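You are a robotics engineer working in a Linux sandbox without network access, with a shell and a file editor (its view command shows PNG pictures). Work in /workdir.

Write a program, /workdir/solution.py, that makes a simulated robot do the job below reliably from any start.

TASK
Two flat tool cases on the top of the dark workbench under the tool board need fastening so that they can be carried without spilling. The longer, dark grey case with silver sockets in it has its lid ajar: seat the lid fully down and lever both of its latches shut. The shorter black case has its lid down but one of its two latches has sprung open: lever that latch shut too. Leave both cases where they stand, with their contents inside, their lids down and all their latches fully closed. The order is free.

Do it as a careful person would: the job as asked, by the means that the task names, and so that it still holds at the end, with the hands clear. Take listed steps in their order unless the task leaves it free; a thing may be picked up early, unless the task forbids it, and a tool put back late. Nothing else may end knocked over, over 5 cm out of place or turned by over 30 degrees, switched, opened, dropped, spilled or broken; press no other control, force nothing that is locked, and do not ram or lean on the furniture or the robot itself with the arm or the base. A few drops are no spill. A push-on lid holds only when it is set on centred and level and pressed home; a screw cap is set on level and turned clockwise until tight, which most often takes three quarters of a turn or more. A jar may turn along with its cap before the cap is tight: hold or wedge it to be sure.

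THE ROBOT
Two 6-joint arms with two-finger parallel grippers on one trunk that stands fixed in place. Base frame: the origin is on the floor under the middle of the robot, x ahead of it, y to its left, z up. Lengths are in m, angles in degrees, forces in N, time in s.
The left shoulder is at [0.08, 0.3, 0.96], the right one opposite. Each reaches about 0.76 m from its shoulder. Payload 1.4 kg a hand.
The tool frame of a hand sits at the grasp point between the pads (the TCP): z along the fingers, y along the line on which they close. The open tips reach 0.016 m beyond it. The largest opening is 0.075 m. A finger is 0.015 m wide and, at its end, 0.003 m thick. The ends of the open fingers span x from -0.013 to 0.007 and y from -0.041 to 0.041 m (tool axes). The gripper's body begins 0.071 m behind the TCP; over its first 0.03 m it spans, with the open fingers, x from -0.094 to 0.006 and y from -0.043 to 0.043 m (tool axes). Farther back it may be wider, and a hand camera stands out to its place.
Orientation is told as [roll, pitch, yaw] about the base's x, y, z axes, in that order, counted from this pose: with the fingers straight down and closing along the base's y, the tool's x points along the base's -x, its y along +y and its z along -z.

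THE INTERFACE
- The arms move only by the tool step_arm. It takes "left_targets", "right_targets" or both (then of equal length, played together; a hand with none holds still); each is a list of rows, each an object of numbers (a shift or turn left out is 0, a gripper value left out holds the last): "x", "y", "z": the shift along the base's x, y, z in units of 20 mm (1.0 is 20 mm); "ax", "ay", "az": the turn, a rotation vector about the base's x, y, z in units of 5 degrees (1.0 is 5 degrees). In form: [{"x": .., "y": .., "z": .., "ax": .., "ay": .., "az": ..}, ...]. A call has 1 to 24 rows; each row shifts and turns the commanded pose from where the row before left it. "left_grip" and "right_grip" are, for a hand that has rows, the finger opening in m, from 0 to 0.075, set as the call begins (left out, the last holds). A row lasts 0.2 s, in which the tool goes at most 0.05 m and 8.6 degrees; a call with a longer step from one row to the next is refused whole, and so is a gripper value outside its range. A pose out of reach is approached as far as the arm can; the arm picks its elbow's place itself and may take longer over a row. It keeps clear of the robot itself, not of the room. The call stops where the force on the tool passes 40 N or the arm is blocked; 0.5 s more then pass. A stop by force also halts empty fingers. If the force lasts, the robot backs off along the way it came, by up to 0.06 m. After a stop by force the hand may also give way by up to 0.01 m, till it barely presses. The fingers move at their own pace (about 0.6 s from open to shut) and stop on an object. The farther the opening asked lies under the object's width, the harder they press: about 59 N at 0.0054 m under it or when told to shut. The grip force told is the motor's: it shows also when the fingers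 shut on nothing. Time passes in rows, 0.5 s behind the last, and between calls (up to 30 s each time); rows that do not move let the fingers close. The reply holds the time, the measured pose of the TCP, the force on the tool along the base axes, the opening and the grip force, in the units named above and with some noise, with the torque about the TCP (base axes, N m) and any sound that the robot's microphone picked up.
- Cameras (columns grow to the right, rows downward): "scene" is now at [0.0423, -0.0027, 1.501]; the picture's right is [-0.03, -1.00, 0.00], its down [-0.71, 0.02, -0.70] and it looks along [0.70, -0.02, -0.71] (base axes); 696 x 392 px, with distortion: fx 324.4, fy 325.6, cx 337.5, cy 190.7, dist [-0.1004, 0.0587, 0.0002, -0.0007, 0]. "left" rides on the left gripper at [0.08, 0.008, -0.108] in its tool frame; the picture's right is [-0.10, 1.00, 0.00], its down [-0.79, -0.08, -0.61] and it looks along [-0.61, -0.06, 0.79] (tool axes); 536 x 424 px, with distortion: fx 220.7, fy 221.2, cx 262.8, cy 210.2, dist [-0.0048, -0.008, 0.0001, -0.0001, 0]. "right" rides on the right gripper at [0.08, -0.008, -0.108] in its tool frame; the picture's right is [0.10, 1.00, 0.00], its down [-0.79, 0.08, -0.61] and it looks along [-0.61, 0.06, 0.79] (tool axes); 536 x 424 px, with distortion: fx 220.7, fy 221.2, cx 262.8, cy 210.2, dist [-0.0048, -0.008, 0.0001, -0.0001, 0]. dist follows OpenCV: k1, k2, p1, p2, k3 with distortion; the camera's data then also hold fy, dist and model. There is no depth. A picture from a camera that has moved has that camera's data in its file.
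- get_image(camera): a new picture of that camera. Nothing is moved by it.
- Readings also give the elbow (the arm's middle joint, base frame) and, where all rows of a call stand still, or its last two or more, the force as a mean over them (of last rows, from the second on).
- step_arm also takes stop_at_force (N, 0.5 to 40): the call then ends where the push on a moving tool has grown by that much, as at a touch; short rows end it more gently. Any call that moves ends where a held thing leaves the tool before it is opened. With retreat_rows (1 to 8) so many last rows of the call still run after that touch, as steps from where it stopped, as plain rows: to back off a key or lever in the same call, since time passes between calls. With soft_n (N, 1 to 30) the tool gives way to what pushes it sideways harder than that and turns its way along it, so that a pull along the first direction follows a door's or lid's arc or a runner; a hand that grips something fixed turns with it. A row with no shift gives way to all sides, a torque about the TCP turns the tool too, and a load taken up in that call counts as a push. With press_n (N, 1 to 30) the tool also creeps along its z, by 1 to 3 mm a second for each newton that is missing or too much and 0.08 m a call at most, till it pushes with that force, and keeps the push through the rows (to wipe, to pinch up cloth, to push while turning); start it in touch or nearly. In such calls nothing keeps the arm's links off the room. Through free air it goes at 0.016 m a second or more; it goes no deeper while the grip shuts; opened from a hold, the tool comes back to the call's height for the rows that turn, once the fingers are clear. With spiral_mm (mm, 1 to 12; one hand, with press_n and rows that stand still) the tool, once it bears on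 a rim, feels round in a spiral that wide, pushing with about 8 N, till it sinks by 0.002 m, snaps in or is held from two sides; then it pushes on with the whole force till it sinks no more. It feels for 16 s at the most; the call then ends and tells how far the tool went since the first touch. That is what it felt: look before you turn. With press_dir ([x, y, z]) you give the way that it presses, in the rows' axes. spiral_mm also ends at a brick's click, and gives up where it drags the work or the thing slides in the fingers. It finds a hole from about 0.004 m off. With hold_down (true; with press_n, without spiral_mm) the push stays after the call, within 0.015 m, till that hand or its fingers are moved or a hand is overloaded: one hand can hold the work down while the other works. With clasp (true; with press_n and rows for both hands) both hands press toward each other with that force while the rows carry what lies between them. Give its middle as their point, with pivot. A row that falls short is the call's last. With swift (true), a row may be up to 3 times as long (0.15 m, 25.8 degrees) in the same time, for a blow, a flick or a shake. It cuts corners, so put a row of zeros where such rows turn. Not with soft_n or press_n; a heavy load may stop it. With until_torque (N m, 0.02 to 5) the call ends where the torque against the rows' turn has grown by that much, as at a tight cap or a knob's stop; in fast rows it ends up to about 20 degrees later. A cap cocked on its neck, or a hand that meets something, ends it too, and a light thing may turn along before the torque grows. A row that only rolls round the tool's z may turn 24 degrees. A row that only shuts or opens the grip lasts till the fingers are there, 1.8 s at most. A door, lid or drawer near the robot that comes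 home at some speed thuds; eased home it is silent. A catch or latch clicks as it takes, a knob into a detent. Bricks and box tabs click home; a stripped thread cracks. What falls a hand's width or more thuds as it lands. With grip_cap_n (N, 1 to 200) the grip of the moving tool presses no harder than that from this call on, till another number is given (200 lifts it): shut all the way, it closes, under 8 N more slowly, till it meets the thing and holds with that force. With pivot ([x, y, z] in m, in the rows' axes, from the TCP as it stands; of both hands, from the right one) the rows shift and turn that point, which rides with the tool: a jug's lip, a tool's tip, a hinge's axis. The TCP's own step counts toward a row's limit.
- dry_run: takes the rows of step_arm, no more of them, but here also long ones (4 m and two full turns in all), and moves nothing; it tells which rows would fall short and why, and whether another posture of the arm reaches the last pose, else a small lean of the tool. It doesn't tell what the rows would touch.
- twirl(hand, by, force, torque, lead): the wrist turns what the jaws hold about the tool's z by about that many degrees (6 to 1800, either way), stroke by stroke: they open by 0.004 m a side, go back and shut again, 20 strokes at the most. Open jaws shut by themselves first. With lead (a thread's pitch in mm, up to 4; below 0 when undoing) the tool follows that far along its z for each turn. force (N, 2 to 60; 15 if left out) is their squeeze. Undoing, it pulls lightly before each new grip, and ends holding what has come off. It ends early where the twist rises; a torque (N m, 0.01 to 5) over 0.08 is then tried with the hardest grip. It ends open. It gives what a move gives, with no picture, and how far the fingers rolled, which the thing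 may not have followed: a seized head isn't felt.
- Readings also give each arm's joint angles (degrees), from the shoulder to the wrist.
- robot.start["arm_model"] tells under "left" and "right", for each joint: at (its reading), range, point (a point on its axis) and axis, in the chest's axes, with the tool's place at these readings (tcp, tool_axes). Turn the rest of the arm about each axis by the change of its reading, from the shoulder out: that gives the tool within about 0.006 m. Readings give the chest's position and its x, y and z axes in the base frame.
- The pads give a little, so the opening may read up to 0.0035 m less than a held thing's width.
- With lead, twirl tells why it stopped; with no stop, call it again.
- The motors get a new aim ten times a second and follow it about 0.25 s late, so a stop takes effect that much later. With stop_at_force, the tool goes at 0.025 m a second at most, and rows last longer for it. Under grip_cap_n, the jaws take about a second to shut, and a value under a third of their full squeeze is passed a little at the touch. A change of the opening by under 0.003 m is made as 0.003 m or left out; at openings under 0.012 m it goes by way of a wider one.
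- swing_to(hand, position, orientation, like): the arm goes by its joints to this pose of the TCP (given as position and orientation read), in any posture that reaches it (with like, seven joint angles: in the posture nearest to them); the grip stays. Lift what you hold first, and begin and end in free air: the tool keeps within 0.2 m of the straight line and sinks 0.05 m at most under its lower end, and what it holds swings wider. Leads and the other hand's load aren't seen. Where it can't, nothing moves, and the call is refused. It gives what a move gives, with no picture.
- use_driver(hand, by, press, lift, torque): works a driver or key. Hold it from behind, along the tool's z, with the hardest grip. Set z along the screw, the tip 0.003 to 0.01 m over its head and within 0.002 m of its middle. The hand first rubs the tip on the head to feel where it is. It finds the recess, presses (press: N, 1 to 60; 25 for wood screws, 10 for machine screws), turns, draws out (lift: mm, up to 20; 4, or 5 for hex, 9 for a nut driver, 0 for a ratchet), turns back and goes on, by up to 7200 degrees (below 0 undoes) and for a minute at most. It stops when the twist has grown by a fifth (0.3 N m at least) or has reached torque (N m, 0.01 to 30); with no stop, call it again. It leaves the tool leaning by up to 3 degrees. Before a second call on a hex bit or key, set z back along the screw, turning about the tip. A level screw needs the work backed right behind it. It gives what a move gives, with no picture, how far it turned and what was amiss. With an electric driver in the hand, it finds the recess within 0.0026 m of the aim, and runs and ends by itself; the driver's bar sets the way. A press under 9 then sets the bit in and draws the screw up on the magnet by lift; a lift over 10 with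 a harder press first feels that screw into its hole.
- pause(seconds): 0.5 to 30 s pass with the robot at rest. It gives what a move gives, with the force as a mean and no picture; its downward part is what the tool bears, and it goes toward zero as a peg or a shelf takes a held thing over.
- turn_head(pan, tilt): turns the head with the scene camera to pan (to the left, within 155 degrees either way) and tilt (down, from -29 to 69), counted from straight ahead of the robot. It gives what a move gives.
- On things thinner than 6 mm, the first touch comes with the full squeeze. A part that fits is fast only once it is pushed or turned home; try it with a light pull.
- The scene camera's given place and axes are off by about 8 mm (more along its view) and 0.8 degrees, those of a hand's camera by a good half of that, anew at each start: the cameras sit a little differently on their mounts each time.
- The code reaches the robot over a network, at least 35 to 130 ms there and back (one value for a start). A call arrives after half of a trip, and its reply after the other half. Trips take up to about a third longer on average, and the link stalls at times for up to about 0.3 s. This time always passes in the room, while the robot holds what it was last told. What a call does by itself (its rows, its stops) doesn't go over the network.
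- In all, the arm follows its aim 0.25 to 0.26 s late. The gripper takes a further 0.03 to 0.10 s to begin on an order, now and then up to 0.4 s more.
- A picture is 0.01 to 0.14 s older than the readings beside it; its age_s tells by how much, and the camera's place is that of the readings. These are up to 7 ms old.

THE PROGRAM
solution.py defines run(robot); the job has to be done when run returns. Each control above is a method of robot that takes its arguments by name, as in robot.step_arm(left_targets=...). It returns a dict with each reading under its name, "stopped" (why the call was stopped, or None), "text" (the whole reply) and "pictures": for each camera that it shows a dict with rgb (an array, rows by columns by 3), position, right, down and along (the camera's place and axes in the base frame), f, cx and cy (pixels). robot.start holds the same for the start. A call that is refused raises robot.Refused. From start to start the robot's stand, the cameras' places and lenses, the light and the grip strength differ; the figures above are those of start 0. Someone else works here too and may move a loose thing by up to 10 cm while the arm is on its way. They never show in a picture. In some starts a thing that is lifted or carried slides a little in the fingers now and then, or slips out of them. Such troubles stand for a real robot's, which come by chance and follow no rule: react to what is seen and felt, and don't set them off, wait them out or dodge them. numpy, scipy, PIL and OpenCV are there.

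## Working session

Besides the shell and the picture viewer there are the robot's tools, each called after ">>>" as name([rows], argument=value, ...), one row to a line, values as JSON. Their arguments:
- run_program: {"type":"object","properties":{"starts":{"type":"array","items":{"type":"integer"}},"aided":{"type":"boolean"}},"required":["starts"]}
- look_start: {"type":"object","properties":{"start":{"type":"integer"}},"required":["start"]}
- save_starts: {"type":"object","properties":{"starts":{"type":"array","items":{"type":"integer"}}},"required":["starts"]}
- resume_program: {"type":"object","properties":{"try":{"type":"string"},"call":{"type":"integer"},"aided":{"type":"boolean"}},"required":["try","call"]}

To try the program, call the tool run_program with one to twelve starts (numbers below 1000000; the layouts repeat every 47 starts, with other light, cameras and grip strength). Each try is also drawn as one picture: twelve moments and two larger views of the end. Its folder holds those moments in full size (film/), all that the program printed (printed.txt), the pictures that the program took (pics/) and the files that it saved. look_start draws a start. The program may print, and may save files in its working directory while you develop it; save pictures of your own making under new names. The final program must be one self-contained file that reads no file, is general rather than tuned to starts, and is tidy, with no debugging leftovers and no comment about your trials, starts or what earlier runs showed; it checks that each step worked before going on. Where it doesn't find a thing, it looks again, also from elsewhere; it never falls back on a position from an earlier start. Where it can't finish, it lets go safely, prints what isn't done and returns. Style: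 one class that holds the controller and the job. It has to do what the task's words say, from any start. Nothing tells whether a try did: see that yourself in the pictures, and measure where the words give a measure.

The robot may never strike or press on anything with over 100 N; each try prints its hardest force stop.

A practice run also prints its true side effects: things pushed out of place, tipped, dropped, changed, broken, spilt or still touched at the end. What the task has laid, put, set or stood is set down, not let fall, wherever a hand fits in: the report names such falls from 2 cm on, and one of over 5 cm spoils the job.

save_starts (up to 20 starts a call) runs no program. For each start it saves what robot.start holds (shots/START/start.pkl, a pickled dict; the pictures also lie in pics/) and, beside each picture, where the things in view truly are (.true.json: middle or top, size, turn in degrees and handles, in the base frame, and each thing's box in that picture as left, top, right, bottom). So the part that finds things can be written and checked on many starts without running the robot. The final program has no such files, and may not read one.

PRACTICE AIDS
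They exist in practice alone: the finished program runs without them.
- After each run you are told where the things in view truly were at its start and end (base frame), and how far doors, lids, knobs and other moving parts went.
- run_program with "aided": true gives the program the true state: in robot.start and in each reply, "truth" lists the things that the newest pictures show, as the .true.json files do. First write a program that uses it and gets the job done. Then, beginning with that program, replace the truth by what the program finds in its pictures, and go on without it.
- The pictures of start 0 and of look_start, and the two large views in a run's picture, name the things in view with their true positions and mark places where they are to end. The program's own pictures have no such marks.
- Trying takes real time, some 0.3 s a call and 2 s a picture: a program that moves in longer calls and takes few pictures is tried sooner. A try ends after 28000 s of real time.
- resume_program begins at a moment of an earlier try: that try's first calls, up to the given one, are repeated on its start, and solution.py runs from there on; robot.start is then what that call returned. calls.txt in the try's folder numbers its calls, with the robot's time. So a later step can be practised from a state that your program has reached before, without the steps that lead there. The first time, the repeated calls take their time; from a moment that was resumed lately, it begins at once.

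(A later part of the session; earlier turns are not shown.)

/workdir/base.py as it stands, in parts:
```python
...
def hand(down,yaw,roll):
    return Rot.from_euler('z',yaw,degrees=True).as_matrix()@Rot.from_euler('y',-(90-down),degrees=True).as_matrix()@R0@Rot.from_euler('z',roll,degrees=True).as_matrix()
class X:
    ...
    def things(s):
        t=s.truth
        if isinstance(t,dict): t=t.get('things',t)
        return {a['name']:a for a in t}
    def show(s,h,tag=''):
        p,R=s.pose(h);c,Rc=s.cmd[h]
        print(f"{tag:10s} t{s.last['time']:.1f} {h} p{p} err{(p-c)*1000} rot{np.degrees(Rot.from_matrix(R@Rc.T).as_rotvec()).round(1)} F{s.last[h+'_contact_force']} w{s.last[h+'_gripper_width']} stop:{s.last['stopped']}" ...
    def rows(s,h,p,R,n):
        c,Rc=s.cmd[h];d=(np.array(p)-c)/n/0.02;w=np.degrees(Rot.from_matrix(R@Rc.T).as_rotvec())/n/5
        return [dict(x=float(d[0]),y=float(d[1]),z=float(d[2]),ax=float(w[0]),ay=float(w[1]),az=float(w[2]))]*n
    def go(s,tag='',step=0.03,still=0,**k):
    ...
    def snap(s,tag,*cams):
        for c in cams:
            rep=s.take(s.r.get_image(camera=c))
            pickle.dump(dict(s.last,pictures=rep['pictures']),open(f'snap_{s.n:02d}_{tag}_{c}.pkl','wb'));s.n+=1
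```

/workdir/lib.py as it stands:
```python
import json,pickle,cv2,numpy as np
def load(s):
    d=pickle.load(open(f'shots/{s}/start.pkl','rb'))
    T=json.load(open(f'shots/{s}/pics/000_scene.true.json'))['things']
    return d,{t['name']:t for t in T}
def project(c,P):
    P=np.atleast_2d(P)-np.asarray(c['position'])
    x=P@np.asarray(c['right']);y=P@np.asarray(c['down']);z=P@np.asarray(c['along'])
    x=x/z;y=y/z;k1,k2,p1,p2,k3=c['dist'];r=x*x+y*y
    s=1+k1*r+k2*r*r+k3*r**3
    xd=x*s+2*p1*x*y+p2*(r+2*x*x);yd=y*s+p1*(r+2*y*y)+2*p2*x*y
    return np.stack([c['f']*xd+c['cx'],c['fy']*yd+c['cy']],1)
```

```bash
cd /workdir; ls runs/004_start0 runs/004_start0/*/; cat runs/004_start0/printed.txt | cut -c1-260 | head -50; cat runs/004_start0/calls.txt | cut -c1-200; ls
```

```text
runs/004_start0:
calls.txt
film
film.png
pics
printed.txt
snap_00_a_scene.pkl
snap_01_a_left.pkl
snap_02_a_right.pkl
snap_03_b_scene.pkl
snap_04_b_left.pkl
snap_05_b_right.pkl
snap_06_c_scene.pkl
snap_07_c_left.pkl
snap_08_c_right.pkl
snap_09_d_scene.pkl
snap_10_d_left.pkl
snap_11_d_right.pkl
snap_12_e_scene.pkl
snap_13_e_left.pkl
snap_14_e_right.pkl
solution.py

runs/004_start0/film/:
00_0s.png
01_5s.png
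02_5s.png
03_5s.png
04_9s.png
05_9s.png
06_10s.png
07_10s.png
08_13s.png
09_17s.png
10_17s.png
11_17s.png

runs/004_start0/pics/:
000_left.json
000_left.png
000_right.json
000_right.png
000_scene.json
000_scene.png
005_scene.json
005_scene.png
006_left.json
006_left.png
007_right.json
007_right.png
009_scene.json
009_scene.png
010_left.json
010_left.png
011_right.json
011_right.png
013_scene.json
013_scene.png
014_left.json
014_left.png
015_right.json
015_right.png
017_scene.json
017_scene.png
018_left.json
018_left.png
019_right.json
019_right.png
021_scene.json
021_scene.png
022_left.json
022_left.png
023_right.json
023_right.png
<class 'list'> [{'name': 'bit case left latch', 'centre': [0.564, -0.13, 1.087], 'handles': [[0.554, -0.13, 1.087]], 'moves': 'turns', 'axis': [0.0, -1.0, 0.0], 'pivot': [0.582, -0.13, 1.089], 'now': 80.0, 'shut_open': [0.0, 80.0]}, {'name': 'socket set case l
up1        t2.0 left p[0.4004 0.3002 0.9994] err[ 0.4  0.2 -0.6] rot[0.  0.4 0. ] F[5.3, 0.4, 2.3] w0.0749 stop:None ["left joints allow a turn about the tool's z of: [120.0, -120.0]", "right joints allow a turn about the tool's z of: [120.0, -120.0]"]
up1        t2.0 right p[ 0.3997 -0.2994  0.9997] err[-0.3  0.6 -0.3] rot[-0.1  0.7  0.1] F[2.2, -0.2, 2.3] w0.0749 stop:None ["left joints allow a turn about the tool's z of: [120.0, -120.0]", "right joints allow a turn about the tool's z of: [120.0, -120.0]"]
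dict_keys(['stopped', 'text', 'time', 'left_position', 'left_orientation', 'left_contact_force', 'left_torque', 'left_gripper_width', 'left_gripper_force', 'left_joint angles', 'left_elbow', 'right_position', 'right_orientation', 'right_contact_force', 'right_
time: 2.0
left_position: [0.4004, 0.3002, 0.9994]
left_orientation: [0.0, -44.6, 0.0]
left_contact_force: [5.3, 0.4, 2.3]
left_torque: [0.01, 0.1, -0.01]
left_gripper_width: 0.0749
left_gripper_force: 0.1
left_joint angles: [-0.1, -15.1, 0.0, 121.9, 28.6, 89.9, -0.1]
left_elbow: [0.0111, 0.2999, 1.2149]
right_position: [0.3997, -0.2994, 0.9997]
right_orientation: [-0.2, -44.3, 0.2]
right_contact_force: [2.2, -0.2, 2.3]
right_torque: [-0.02, 0.07, 0.02]
right_gripper_width: 0.0749
right_gripper_force: 0.2
right_joint angles: [0.2, -15.0, 0.0, 121.7, 29.0, 90.1, 0.0]
right_elbow: [0.011, -0.2999, 1.2151]
left joints allow a turn about the tool's z of: [120.0, -120.0]
right joints allow a turn about the tool's z of: [120.0, -120.0]
chest position: [0.0001, -0.0, 0.9597]
chest axes: [[1.0, 0.0, 0.0], [0.0, 1.0, 0.0], [0.0, 0.0, 1.0]]
head pan, tilt: [-1.8, 45.4]
up2        t3.7 left p[0.4566 0.2535 1.1586] err[-3.4  3.5 -1.4] rot[0.  0.5 0.6] F[-2.5, 2.5, -2.9] w0.0749 stop:None ["left joints allow a turn about the tool's z of: [120.0, -120.0]", "right joints allow a turn about the tool's z of: [120.0, -110.0]"]
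up2        t3.7 right p[ 0.4578 -0.2511  1.1545] err[-2.2 -1.1 -5.5] rot[ 0.1  0.7 -0.4] F[-4.1, -0.9, -5.6] w0.0749 stop:None ["left joints allow a turn about the tool's z of: [120.0, -120.0]", "right joints allow a turn about the tool's z of: [120.0, -110.0]
up3        t5.3 left p[0.5192 0.1458 1.1935] err[-0.8 -0.2  3.5] rot[-0.3 -0.4 -0. ] F[-4.9, 1.7, -5.0] w0.0749 stop:None ["left joints allow a turn about the tool's z of: [120.0, -110.0]", "right joints allow a turn about the tool's z of: [110.0, -120.0]"]
up3        t5.3 right p[ 0.5197 -0.1499  1.1921] err[-0.3  0.1  2.1] rot[ 0.2 -0.6  0.2] F[-8.0, -3.5, -8.7] w0.0749 stop:None ["left joints allow a turn about the tool's z of: [120.0, -110.0]", "right joints allow a turn about the tool's z of: [110.0, -120.0]
up4        t8.7 left p[0.541  0.1594 1.1457] err[ 1.  -0.6 -4.3] rot[0.2 0.6 0.6] F[5.0, -2.8, 1.9] w0.0 stop:None ["left joints allow a turn about the tool's z of: [30.0, -210.0]", "right joints allow a turn about the tool's z of: [210.0, -30.0]"]
up4        t8.7 right p[ 0.5405 -0.1591  1.1459] err[ 0.5  0.9 -4.1] rot[-0.2  1.  -0.3] F[4.4, 2.5, 2.4] w0.0 stop:None ["left joints allow a turn about the tool's z of: [30.0, -210.0]", "right joints allow a turn about the tool's z of: [210.0, -30.0]"]
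up5        t10.0 left p[0.5304 0.1619 1.1065] err[0.4 1.9 6.5] rot[-0.5 -0.5  0.1] F[-0.4, 2.0, 2.8] w0.0 stop:None ["left joints allow a turn about the tool's z of: [20.0, -200.0]", "right joints allow a turn about the tool's z of: [200.0, -20.0]"]
up5        t10.0 right p[ 0.5304 -0.1604  1.1064] err[ 0.4 -0.4  6.4] rot[ 0.6 -0.3  0.2] F[1.1, 0.2, 3.0] w0.0 stop:None ["left joints allow a turn about the tool's z of: [20.0, -200.0]", "right joints allow a turn about the tool's z of: [200.0, -20.0]"]
up6        t13.4 left p[0.5301 0.145  1.0903] err[ 0.1 -1.  -9.7] rot[ 0.4  0.9 -0. ] F[-0.7, -1.4, -2.2] w0.0 stop:None ["left joints allow a turn about the tool's z of: [110.0, -110.0]", "right joints allow a turn about the tool's z of: [110.0, -110.0]"]
up6        t13.4 right p[ 0.53   -0.1291  1.0915] err[ 0.   0.9 -8.5] rot[-0.6  0.7 -0. ] F[-3.6, -1.8, -3.4] w0.0 stop:None ["left joints allow a turn about the tool's z of: [110.0, -110.0]", "right joints allow a turn about the tool's z of: [110.0, -110.0]"]
up7        t16.8 left p[0.5292 0.1603 1.1047] err[-0.8  0.3  4.7] rot[ 0.2 -0.4  0.1] F[1.2, 0.3, 2.8] w0.0 stop:None ["left joints allow a turn about the tool's z of: [200.0, -20.0]", "right joints allow a turn about the tool's z of: [20.0, -200.0]"]
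up7        t16.8 right p[ 0.5294 -0.1597  1.1053] err[-0.6  0.3  5.3] rot[-0.2 -0.6 -0.4] F[0.0, 1.1, 0.6] w0.0 stop:None ["left joints allow a turn about the tool's z of: [200.0, -20.0]", "right joints allow a turn about the tool's z of: [20.0, -200.0]"]
1 2.0 s step_arm
2 3.7 s step_arm
3 5.3 s step_arm
4 5.4 s get_image
5 5.5 s get_image
6 5.5 s get_image
7 8.7 s step_arm
8 8.7 s get_image
9 8.8 s get_image
10 8.9 s get_image
11 10.0 s step_arm
12 10.1 s get_image
13 10.1 s get_image
14 10.2 s get_image
15 13.4 s step_arm
16 13.5 s get_image
17 13.6 s get_image
18 13.6 s get_image
19 16.8 s step_arm
20 16.8 s get_image
21 17.0 s get_image
22 17.1 s get_image
base.py
exp.py
kin.py
lib.py
pics
runs
shots
solution.py
start0
tab.py
v
```

View /workdir/runs/004_start0/film.png

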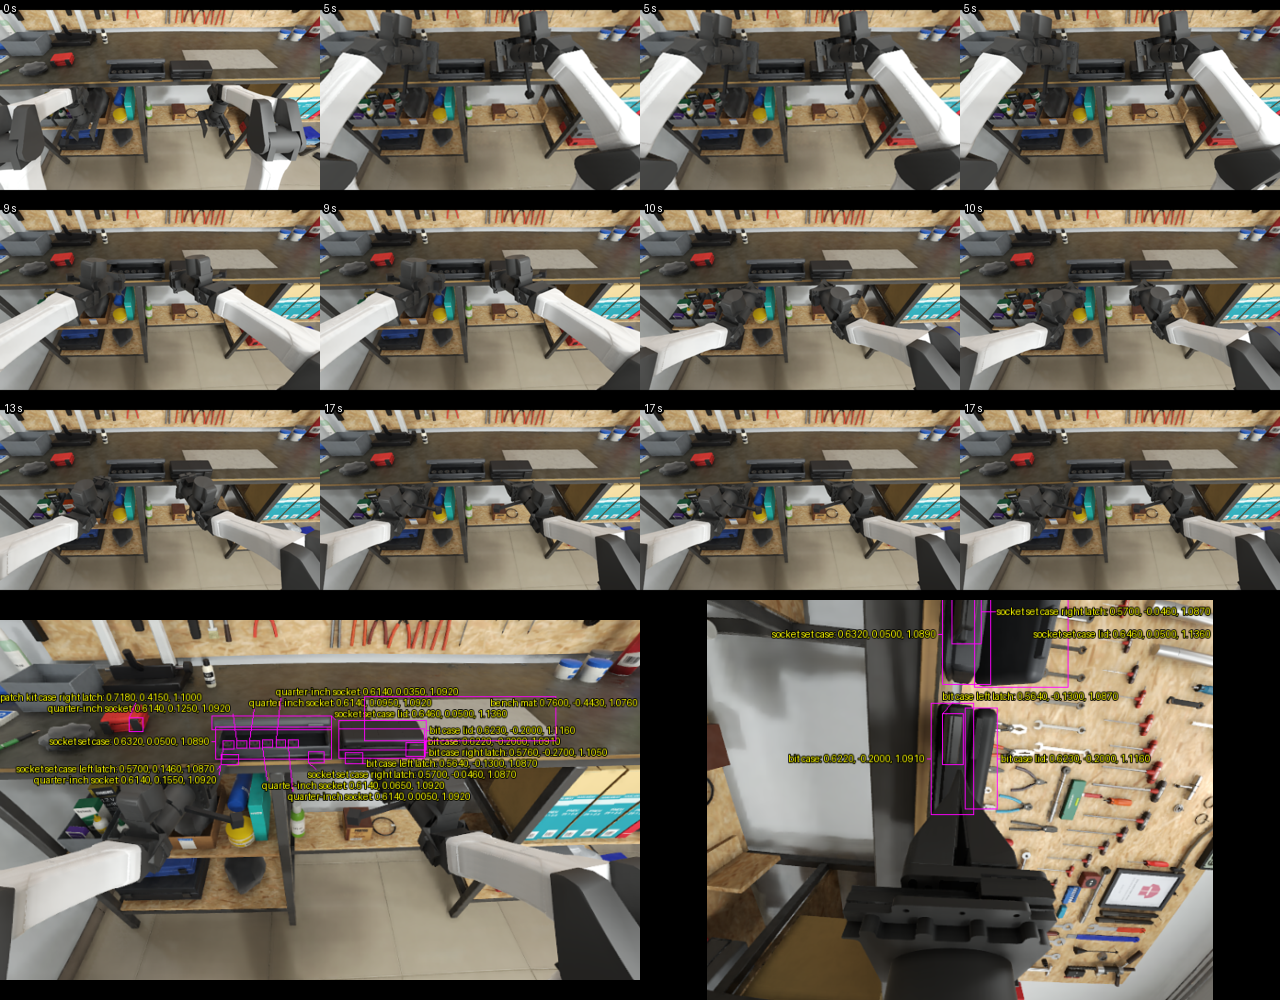

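```bash
cd /workdir; cat > mont.py <<'E'
import sys,cv2,numpy as np,pickle
# mont.py out scale cols files...
out,sc,cols=sys.argv[1],float(sys.argv[2]),int(sys.argv[3]);ims=[]
for f in sys.argv[4:]:
    if f.endswith('.pkl'):
        im=list(pickle.load(open(f,'rb'))['pictures'].values())[0]['rgb'][:,:,::-1]
    else: im=cv2.imread(f)
    im=(255*(im/255.)**0.7).astype(np.uint8)
    im=cv2.resize(im,None,fx=sc,fy=sc,interpolation=cv2.INTER_CUBIC)
    cv2.putText(im,f.split('/')[-1],(3,15),0,.5,(0,255,255));ims.append(im)
H=max(i.shape[0] for i in ims);W=max(i.shape[1] for i in ims)
ims=[cv2.copyMakeBorder(i,0,H-i.shape[0],0,W-i.shape[1],0) for i in ims]
while len(ims)%cols: ims.append(ims[0]*0)
cv2.imwrite(out,np.vstack([np.hstack(ims[i:i+cols]) for i in range(0,len(ims),cols)]))
E
python3 mont.py v/a.png 1.5 2 runs/004_start0/snap_*_{a,b,c}_{left,right}.pkl; python3 mont.py v/b.png 1.5 2 runs/004_start0/snap_*_{d,e}_{left,right}.pkl
```

```text
(no output)
```

View /workdir/v/a.png

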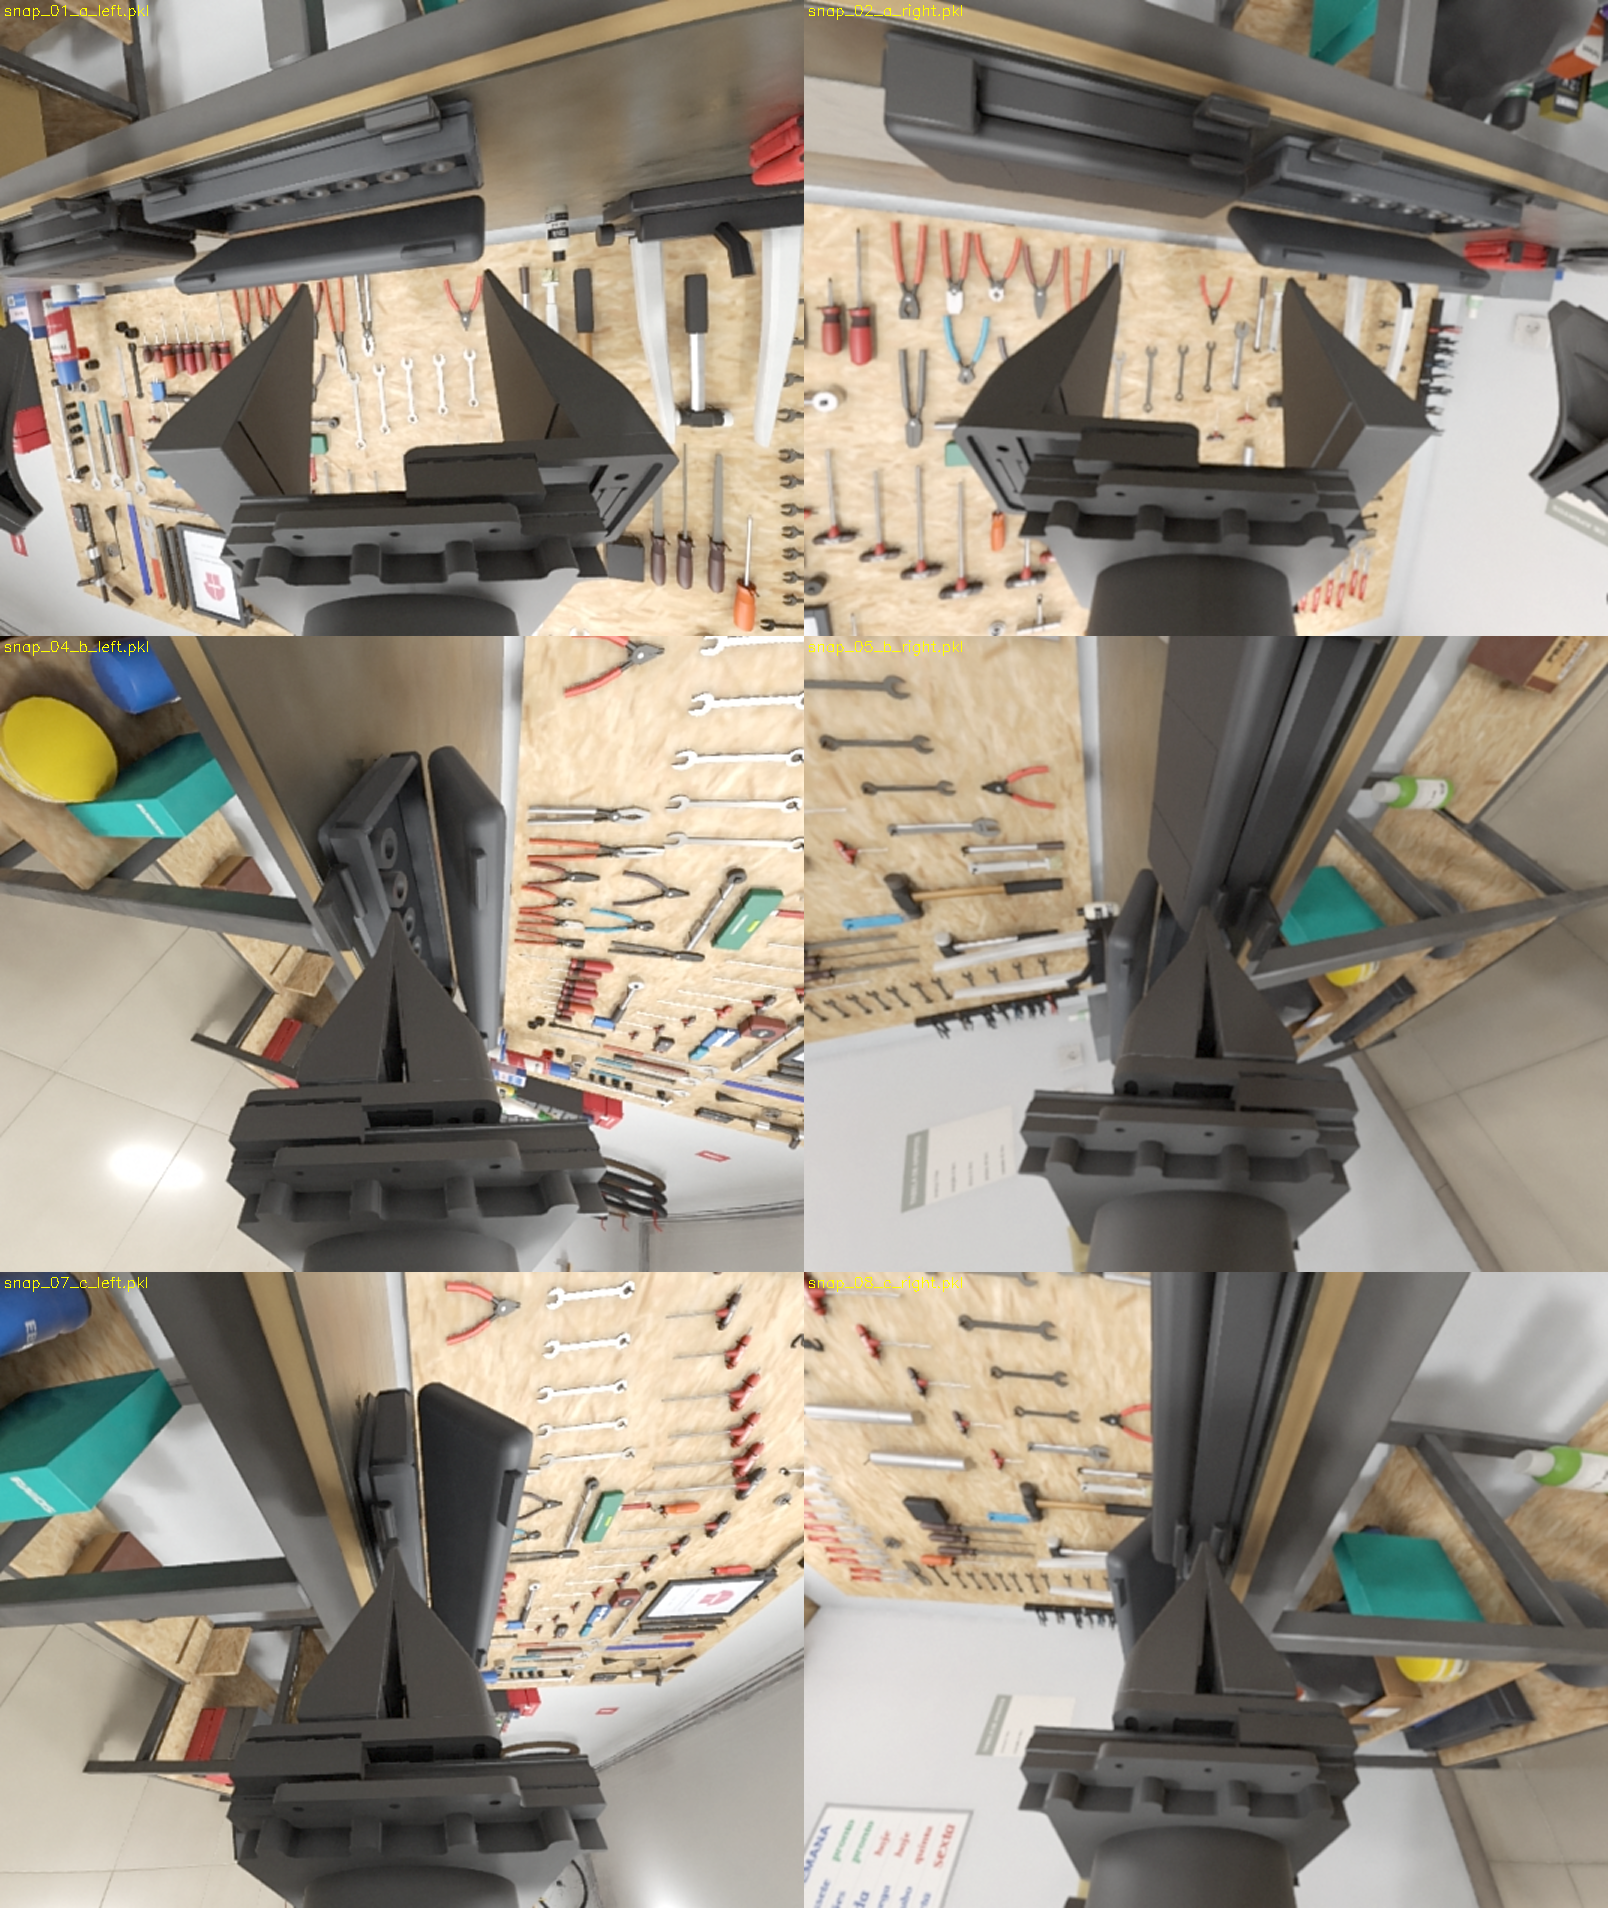

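View /workdir/v/b.png

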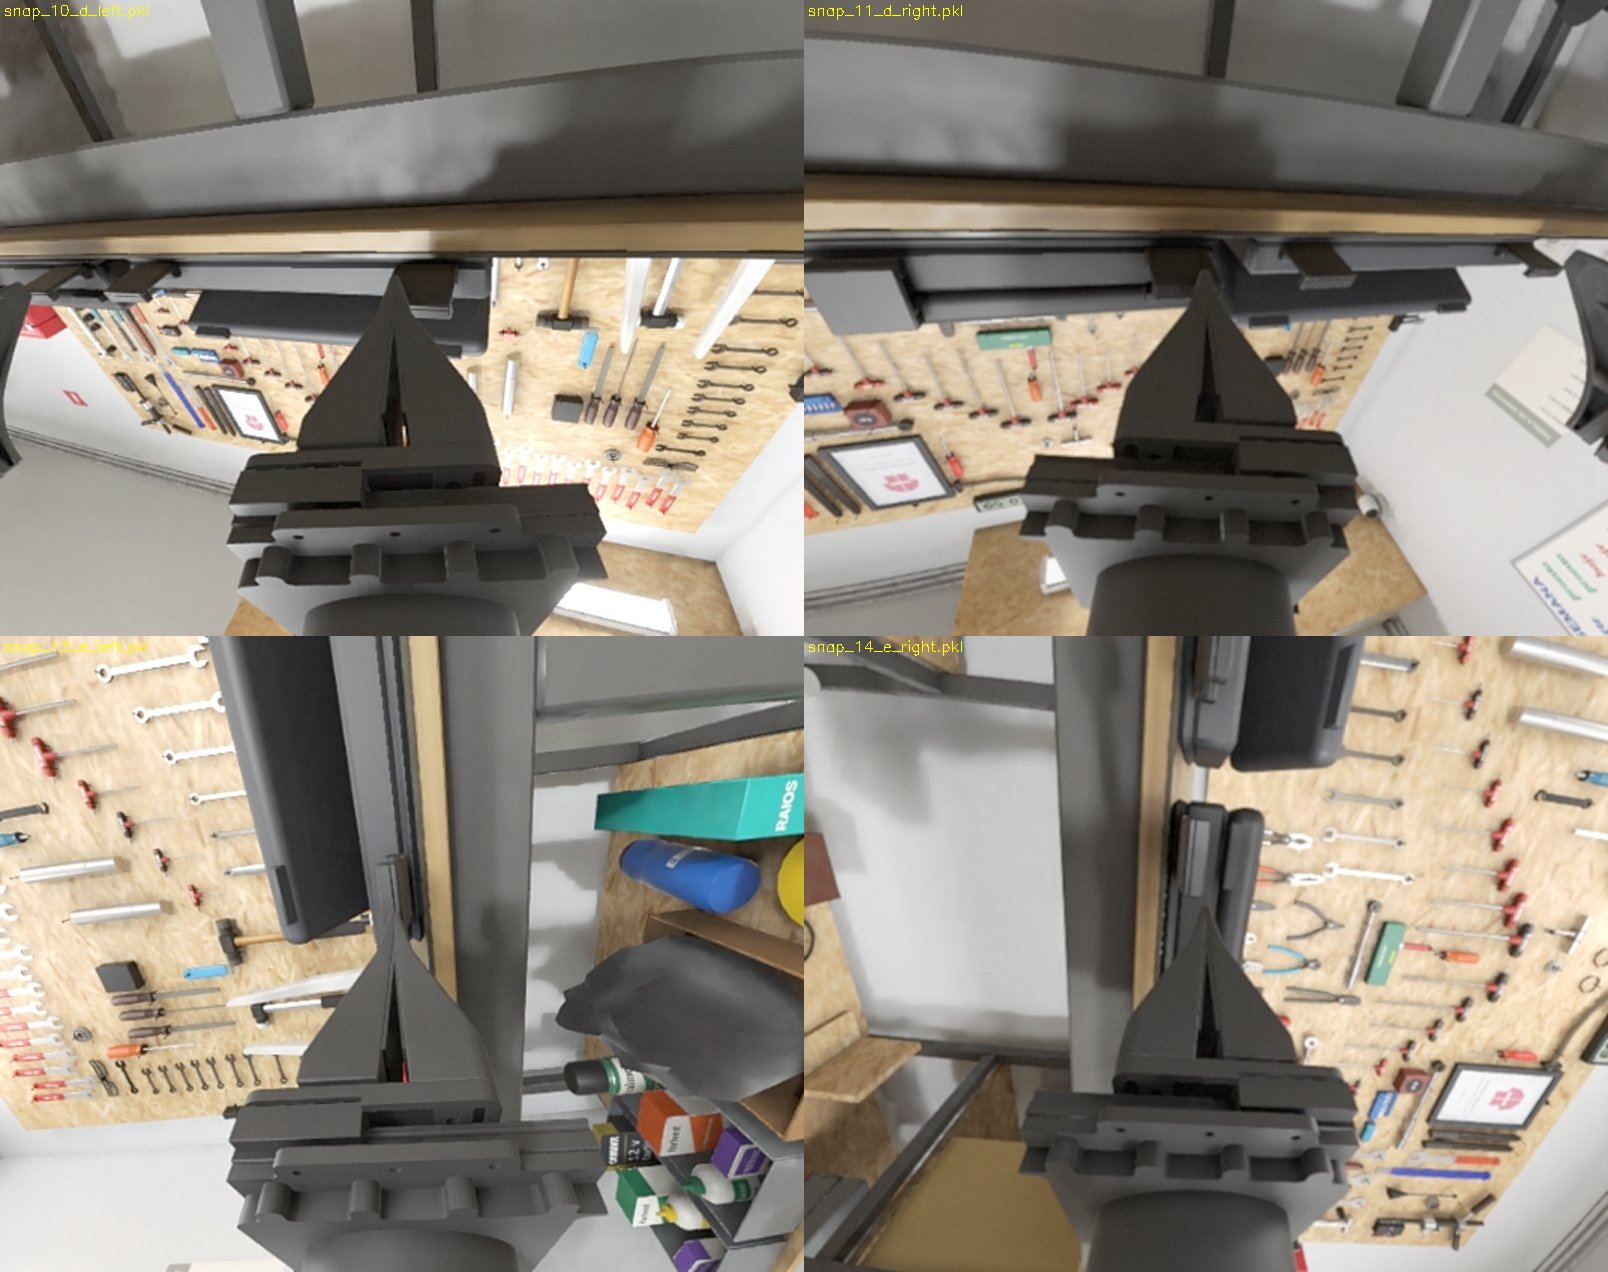

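```bash
cd /workdir; cat >> lib.py <<'E'
def boxlines(lo,hi):
    L=[]
    c=np.array([[x,y,z] for x in(lo[0],hi[0]) for y in(lo[1],hi[1]) for z in(lo[2],hi[2])])
    for i in range(8):
        for b in(1,2,4):
            if not i&b: L.append((c[i],c[i|b]))
    return L
def draw(im,c,lines,sc,col=(0,255,0),off=(0,0)):
    for a,b in lines:
        P=np.linspace(a,b,30);ok=((P-c['position'])@c['along'])>0.02
        P=P[ok]
        if len(P)<2: continue
        uv=project(c,P);m=(abs(uv[:,0]-c['cx'])<400)&(abs(uv[:,1]-c['cy'])<300);uv=uv[m]
        if len(uv)<2: continue
        cv2.polylines(im,[(((uv-off)+.5)*sc*16-8).astype(np.int32)],False,col,1,cv2.LINE_AA,4)
def pic(f):
    d=pickle.load(open(f,'rb'));return d,list(d['pictures'].values())[0]
def big(c,sc,g=0.6):
    im=(255*(c['rgb'][:,:,::-1]/255.)**g).astype(np.uint8)
    return cv2.resize(im,None,fx=sc,fy=sc,interpolation=cv2.INTER_CUBIC)
E
python3 -c "
from lib import *
ims=[]
for f in ['01_a_left','02_a_right']:
    d,c=pic(f'runs/004_start0/snap_{f}.pkl')
    im=big(c,3)
    draw(im,c,boxlines((.584,-.08,1.075),(.68,.18,1.104))+boxlines((.579,-.295,1.075),(.665,-.105,1.107)),3)
    ims.append(im[:700])
cv2.imwrite('v/a.png',np.vstack(ims))
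"
```

```text
(no output)
```

View /workdir/v/a.png

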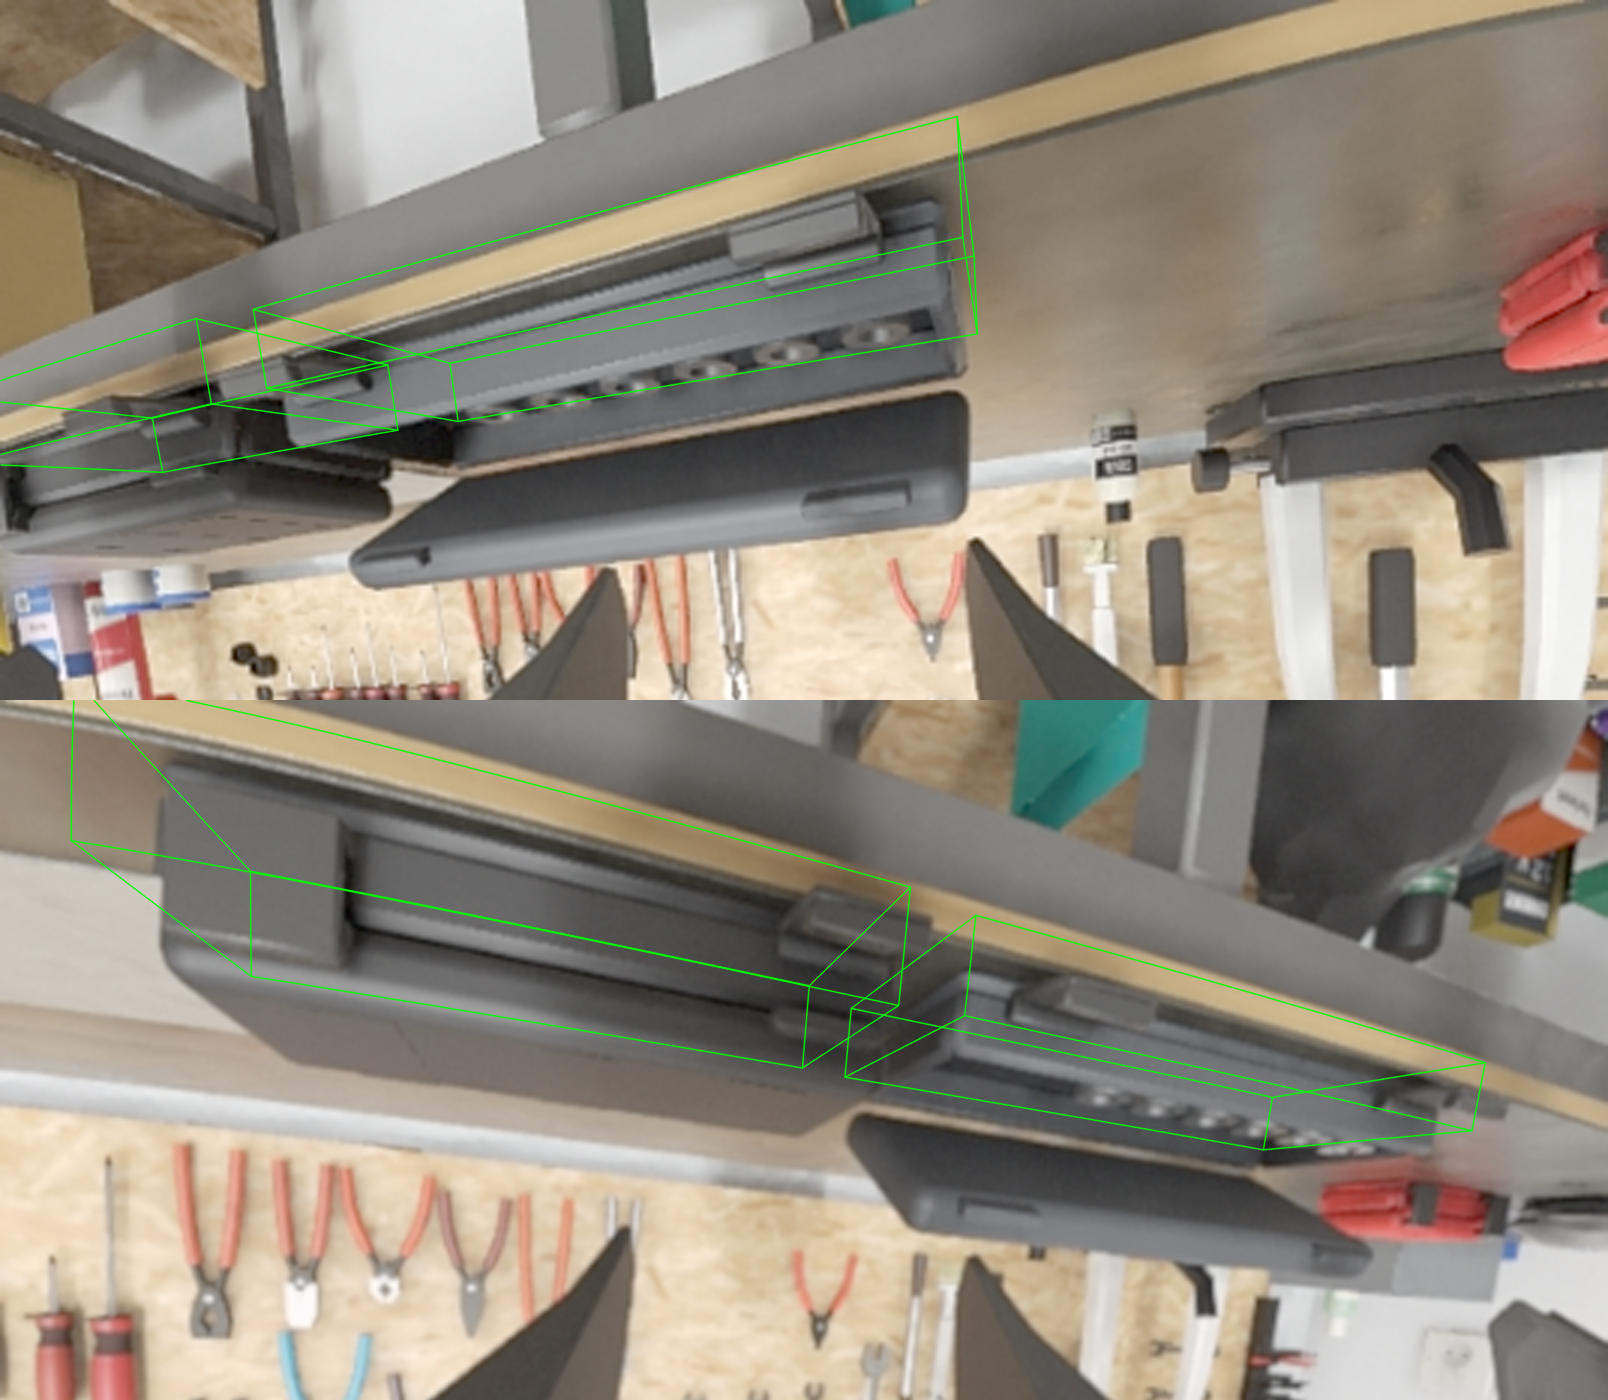

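```bash
cd /workdir; python3 - <<'E'
s=open('base.py').read()
s=s.replace("""[l for l in s.last['text'].split('\\n') if not l.startswith(('left_','right_','time','chest','head'))])""","""[l for l in s.last['text'].split('\\n') if not l.startswith(('left','right','time','chest','head'))], s.state())""")
s=s.replace("    def rows(s","""    def state(s):
        if not s.truth: return ''
        T=s.things();o=''
        for n,k in(('socket set case','S'),('bit case','B')):
            if n in T: o+=f" {k}{T[n]['centre']}/{T[n]['yaw']}/t{T[n]['tilt']}"
            o+=' '+k+str([T[n+m]['now'] if n+m in T else None for m in(' lid',' left latch',' right latch')])
        return o
    def rows(s""")
open('base.py','w').write(s)
E
cat > exp.py <<'E'
def run(robot):
    x=X(robot)
    x.go('up1',left=((.40,.3,1.0),hand(45,0,0)),right=((.40,-.3,1.0),hand(45,0,0)))
    x.go('up2',left=((.50,.2,1.21),hand(10,-20,0)),right=((.46,-.25,1.12),hand(0,10,0)),right_grip=0.)
    x.go('over',left=((.61,.08,1.21),hand(10,-20,0)))
    for z in np.arange(1.19,1.09,-0.01):
        x.go('down',left=((.61,.08,z),None),still=1)
    x.snap('lid','scene','left','right')
    x.go('off',left=((.61,.08,1.17),None))
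    x.go('back',left=((.50,.146,1.15),hand(0,-15,0)),left_grip=0.)
    x.go('low',left=((.52,.146,1.06),hand(0,-15,0)))
    x.snap('low','scene','left')
    x.go('in',left=((.55,.146,1.06),hand(0,-15,0)))
    x.snap('in','scene','left')
    for z in np.arange(1.07,1.125,0.005):
        x.go('lift',left=((.55,.146,z),None),still=1)
    x.snap('lifted','scene','left')
    for a in np.arange(.553,.59,0.003):
        x.go('push',left=((a,.146,1.115),None),still=1)
    x.snap('pushed','scene','left')
E
cat base.py exp.py > solution.py
```

```text
(no output)
```

>>> run_program(starts=[0], aided=true)

```text
start 0: the program ran to its end; ended at 44 s after 52 calls; force stops 0; side effects: socket set case latch1 is still touched; picture: runs/005_start0/film.png
truly, at the start (base frame, m): bit case left latch middle [0.564, -0.13, 1.087], turned to 80.0 degrees (shut 0.0, open 80.0); socket set case lid middle [0.646, 0.05, 1.136], turned to 29.7 degrees (shut 0.0, open 105.0); socket set case left latch middle [0.57, 0.146, 1.087], turned to 80.0 degrees (shut 0.0, open 80.0); socket set case right latch middle [0.57, -0.046, 1.087], turned to 80.0 degrees (shut 0.0, open 80.0); bit case right latch middle [0.576, -0.27, 1.105], turned to 0.0 degrees (shut 0.0, open 80.0); bit case middle [0.622, -0.2, 1.091], turned -90.0 degrees; quarter-inch socket middle [0.614, 0.155, 1.092], turned -90.0 degrees; bit case lid middle [0.623, -0.2, 1.116], turned to -0.0 degrees (shut 0.0, open 105.0); quarter-inch socket middle [0.614, 0.125, 1.092], turned -90.0 degrees; quarter-inch socket middle [0.614, 0.095, 1.092], turned -90.0 degrees; quarter-inch socket middle [0.614, 0.065, 1.092], turned -90.0 degrees; glove tub middle [0.7, 0.207, 0.665], turned -90.0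 degrees; socket set case middle [0.632, 0.05, 1.089], turned -90.0 degrees; quarter-inch socket middle [0.614, 0.035, 1.092], turned -90.0 degrees; patch kit case right latch middle [0.718, 0.415, 1.1], turned to 0.0 degrees (shut 0.0, open 80.0); pannier bag middle [0.78, 0.387, 0.764], turned -90.0 degrees
truly, at the end (base frame, m): bit case left latch middle [0.564, -0.13, 1.087], turned to 80.0 degrees (shut 0.0, open 80.0); socket set case lid middle [0.654, 0.046, 1.115], turned to -0.0 degrees (shut 0.0, open 105.0); socket set case left latch middle [0.611, 0.148, 1.105], turned to 9.8 degrees (shut 0.0, open 80.0); socket set case right latch middle [0.577, -0.041, 1.087], turned to 80.0 degrees (shut 0.0, open 80.0); bit case right latch middle [0.576, -0.27, 1.105], turned to 0.0 degrees (shut 0.0, open 80.0); socket set case middle [0.651, 0.046, 1.089], turned -97.0 degrees; bit case lid middle [0.623, -0.2, 1.116], turned to -0.0 degrees (shut 0.0, open 105.0); bit case middle [0.622, -0.2, 1.091], turned -90.0 degrees; patch kit case right latch middle [0.718, 0.415, 1.1], turned to 0.0 degrees (shut 0.0, open 80.0); patch kit case lid middle [0.754, 0.458, 1.107], turned to -0.0 degrees (shut 0.0, open 105.0); patch kit case middle [0.752, 0.457, 1.087], turned -82.0 degrees; bench mat middle [0.76, -0.443, 1.076], turned -89.0 degrees; patch kit case left latch middle [0.708, 0.489, 1.1], turned to 0.0 degrees (shut 0.0, open 80.0); tyre glue bottle middle [0.98, 0.275, 1.117], turned -90.0 degrees; spoke box middle [0.78, 0.137, 0.728], turned -90.0 degrees; saddle bag middle [0.68, 0.579, 1.095], turned -80.0 degrees
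truly, parts that move: bit case left latch turns from 0 (shut) to 80 (open) degrees: 80 at the start, 80 to 80 on the way, 80 at the end; socket set case lid turns from 0 (shut) to 105 (open) degrees: 29.7 at the start, -0 to 29.7 on the way, -0 at the end; socket set case left latch turns from 0 (shut) to 80 (open) degrees: 80 at the start, 9.8 to 80 on the way, 9.8 at the end; socket set case right latch turns from 0 (shut) to 80 (open) degrees: 80 at the start, 80 to 80 on the way, 80 at the end; bit case right latch turns from 0 (shut) to 80 (open) degrees: 0 at the start, 0 to 0 on the way, 0 at the end; bit case lid turns from 0 (shut) to 105 (open) degrees: -0 at the start, -0 to -0 on the way, -0 at the end; patch kit case right latch turns from 0 (shut) to 80 (open) degrees: 0 at the start, 0 to 0 on the way, 0 at the end; patch kit case left latch turns from 0 (shut) to 80 (open) degrees: 0 at the start, 0 to 0 on the way, 0 at the end
 -0.2, 1.091]/-90.0/t2 B[-0.0, 80.0, 0.0]
push       t34.4 left p[0.5542 0.1449 1.1042] err[ -4.8  -1.1 -10.8] rot[ 0.5  1.8 -0.1] F[-4.3, 1.6, -2.1] w0.0 stop:None []  S[0.635, 0.05, 1.089]/-91.0/t0 S[-0.0, 40.0, 80.0] B[0.622, -0.2, 1.091]/-90.0/t2 B[-0.0, 80.0, 0.0]
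push       t35.4 left p[0.5569 0.1452 1.1052] err[-5.1 -0.8 -9.8] rot[ 0.5  1.7 -0.1] F[-4.1, 0.3, -2.4] w0.0 stop:None []  S[0.636, 0.05, 1.089]/-91.0/t0 S[-0.0, 34.6, 80.0] B[0.622, -0.2, 1.091]/-90.0/t2 B[-0.0, 80.0, 0.0]
push       t36.3 left p[0.5601 0.1452 1.1066] err[-4.9 -0.8 -8.4] rot[0.4 1.5 0. ] F[-8.4, 1.7, -3.5] w0.0 stop:None []  S[0.638, 0.049, 1.089]/-92.0/t0 S[-0.0, 28.8, 80.0] B[0.622, -0.2, 1.091]/-90.0/t2 B[-0.0, 80.0, 0.0]
push       t37.3 left p[0.5635 0.1454 1.107 ] err[-4.5 -0.6 -8. ] rot[0.4 1.4 0.1] F[-3.9, 0.1, -1.0] w0.0 stop:None []  S[0.64, 0.049, 1.089]/-93.0/t0 S[-0.0, 27.5, 80.0] B[0.622, -0.2, 1.091]/-90.0/t2 B[-0.0, 80.0, 0.0]
push       t38.2 left p[0.567  0.1455 1.1077] err[-4.  -0.5 -7.3] rot[0.3 1.3 0.1] F[-4.7, 0.5, -1.7] w0.0 stop:None []  S[0.642, 0.049, 1.089]/-93.0/t0 S[-0.0, 26.6, 80.0] B[0.622, -0.2, 1.091]/-90.0/t2 B[-0.0, 80.0, 0.0]
push       t39.2 left p[0.5695 0.1455 1.1082] err[-4.5 -0.5 -6.8] rot[0.3 1.2 0.1] F[-5.8, 1.1, -1.4] w0.0 stop:None []  S[0.643, 0.048, 1.089]/-94.0/t0 S[-0.0, 25.0, 80.0] B[0.622, -0.2, 1.091]/-90.0/t2 B[-0.0, 80.0, 0.0]
push       t40.1 left p[0.5726 0.1459 1.109 ] err[-4.4 -0.1 -6. ] rot[0.3 1.1 0.1] F[-5.4, 1.2, -1.7] w0.0 stop:None []  S[0.645, 0.048, 1.089]/-95.0/t0 S[-0.0, 22.4, 80.0] B[0.622, -0.2, 1.091]/-90.0/t2 B[-0.0, 80.0, 0.0]
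push       t41.1 left p[0.5755 0.1456 1.1104] err[-4.5 -0.4 -4.6] rot[0.2 0.9 0.1] F[-5.0, 1.4, -1.4] w0.0 stop:None []  S[0.646, 0.048, 1.089]/-95.0/t0 S[-0.0, 17.1, 80.0] B[0.622, -0.2, 1.091]/-90.0/t2 B[-0.0, 80.0, 0.0]
push       t42.0 left p[0.5786 0.1454 1.1112] err[-4.4 -0.6 -3.8] rot[0.2 0.8 0.1] F[-6.5, 1.8, -2.6] w0.0 stop:None []  S[0.648, 0.047, 1.089]/-96.0/t0 S[-0.0, 13.6, 80.0] B[0.622, -0.2, 1.091]/-90.0/t2 B[-0.0, 80.0, 0.0]
push       t43.0 left p[0.5817 0.1456 1.1122] err[-4.3 -0.4 -2.8] rot[0.1 0.6 0.1] F[-5.5, 1.6, -2.6] w0.0 stop:None []  S[0.649, 0.047, 1.089]/-96.0/t0 S[-0.0, 10.2, 80.0] B[0.622, -0.2, 1.091]/-90.0/t2 B[-0.0, 80.0, 0.0]
push       t43.9 left p[0.5855 0.1457 1.1127] err[-3.5 -0.3 -2.3] rot[0.1 0.5 0.1] F[-5.2, 0.2, -1.7] w0.0 stop:None []  S[0.651, 0.046, 1.089]/-97.0/t0 S[-0.0, 9.8, 80.0] B[0.622, -0.2, 1.091]/-90.0/t2 B[-0.0, 80.0, 0.0]
```

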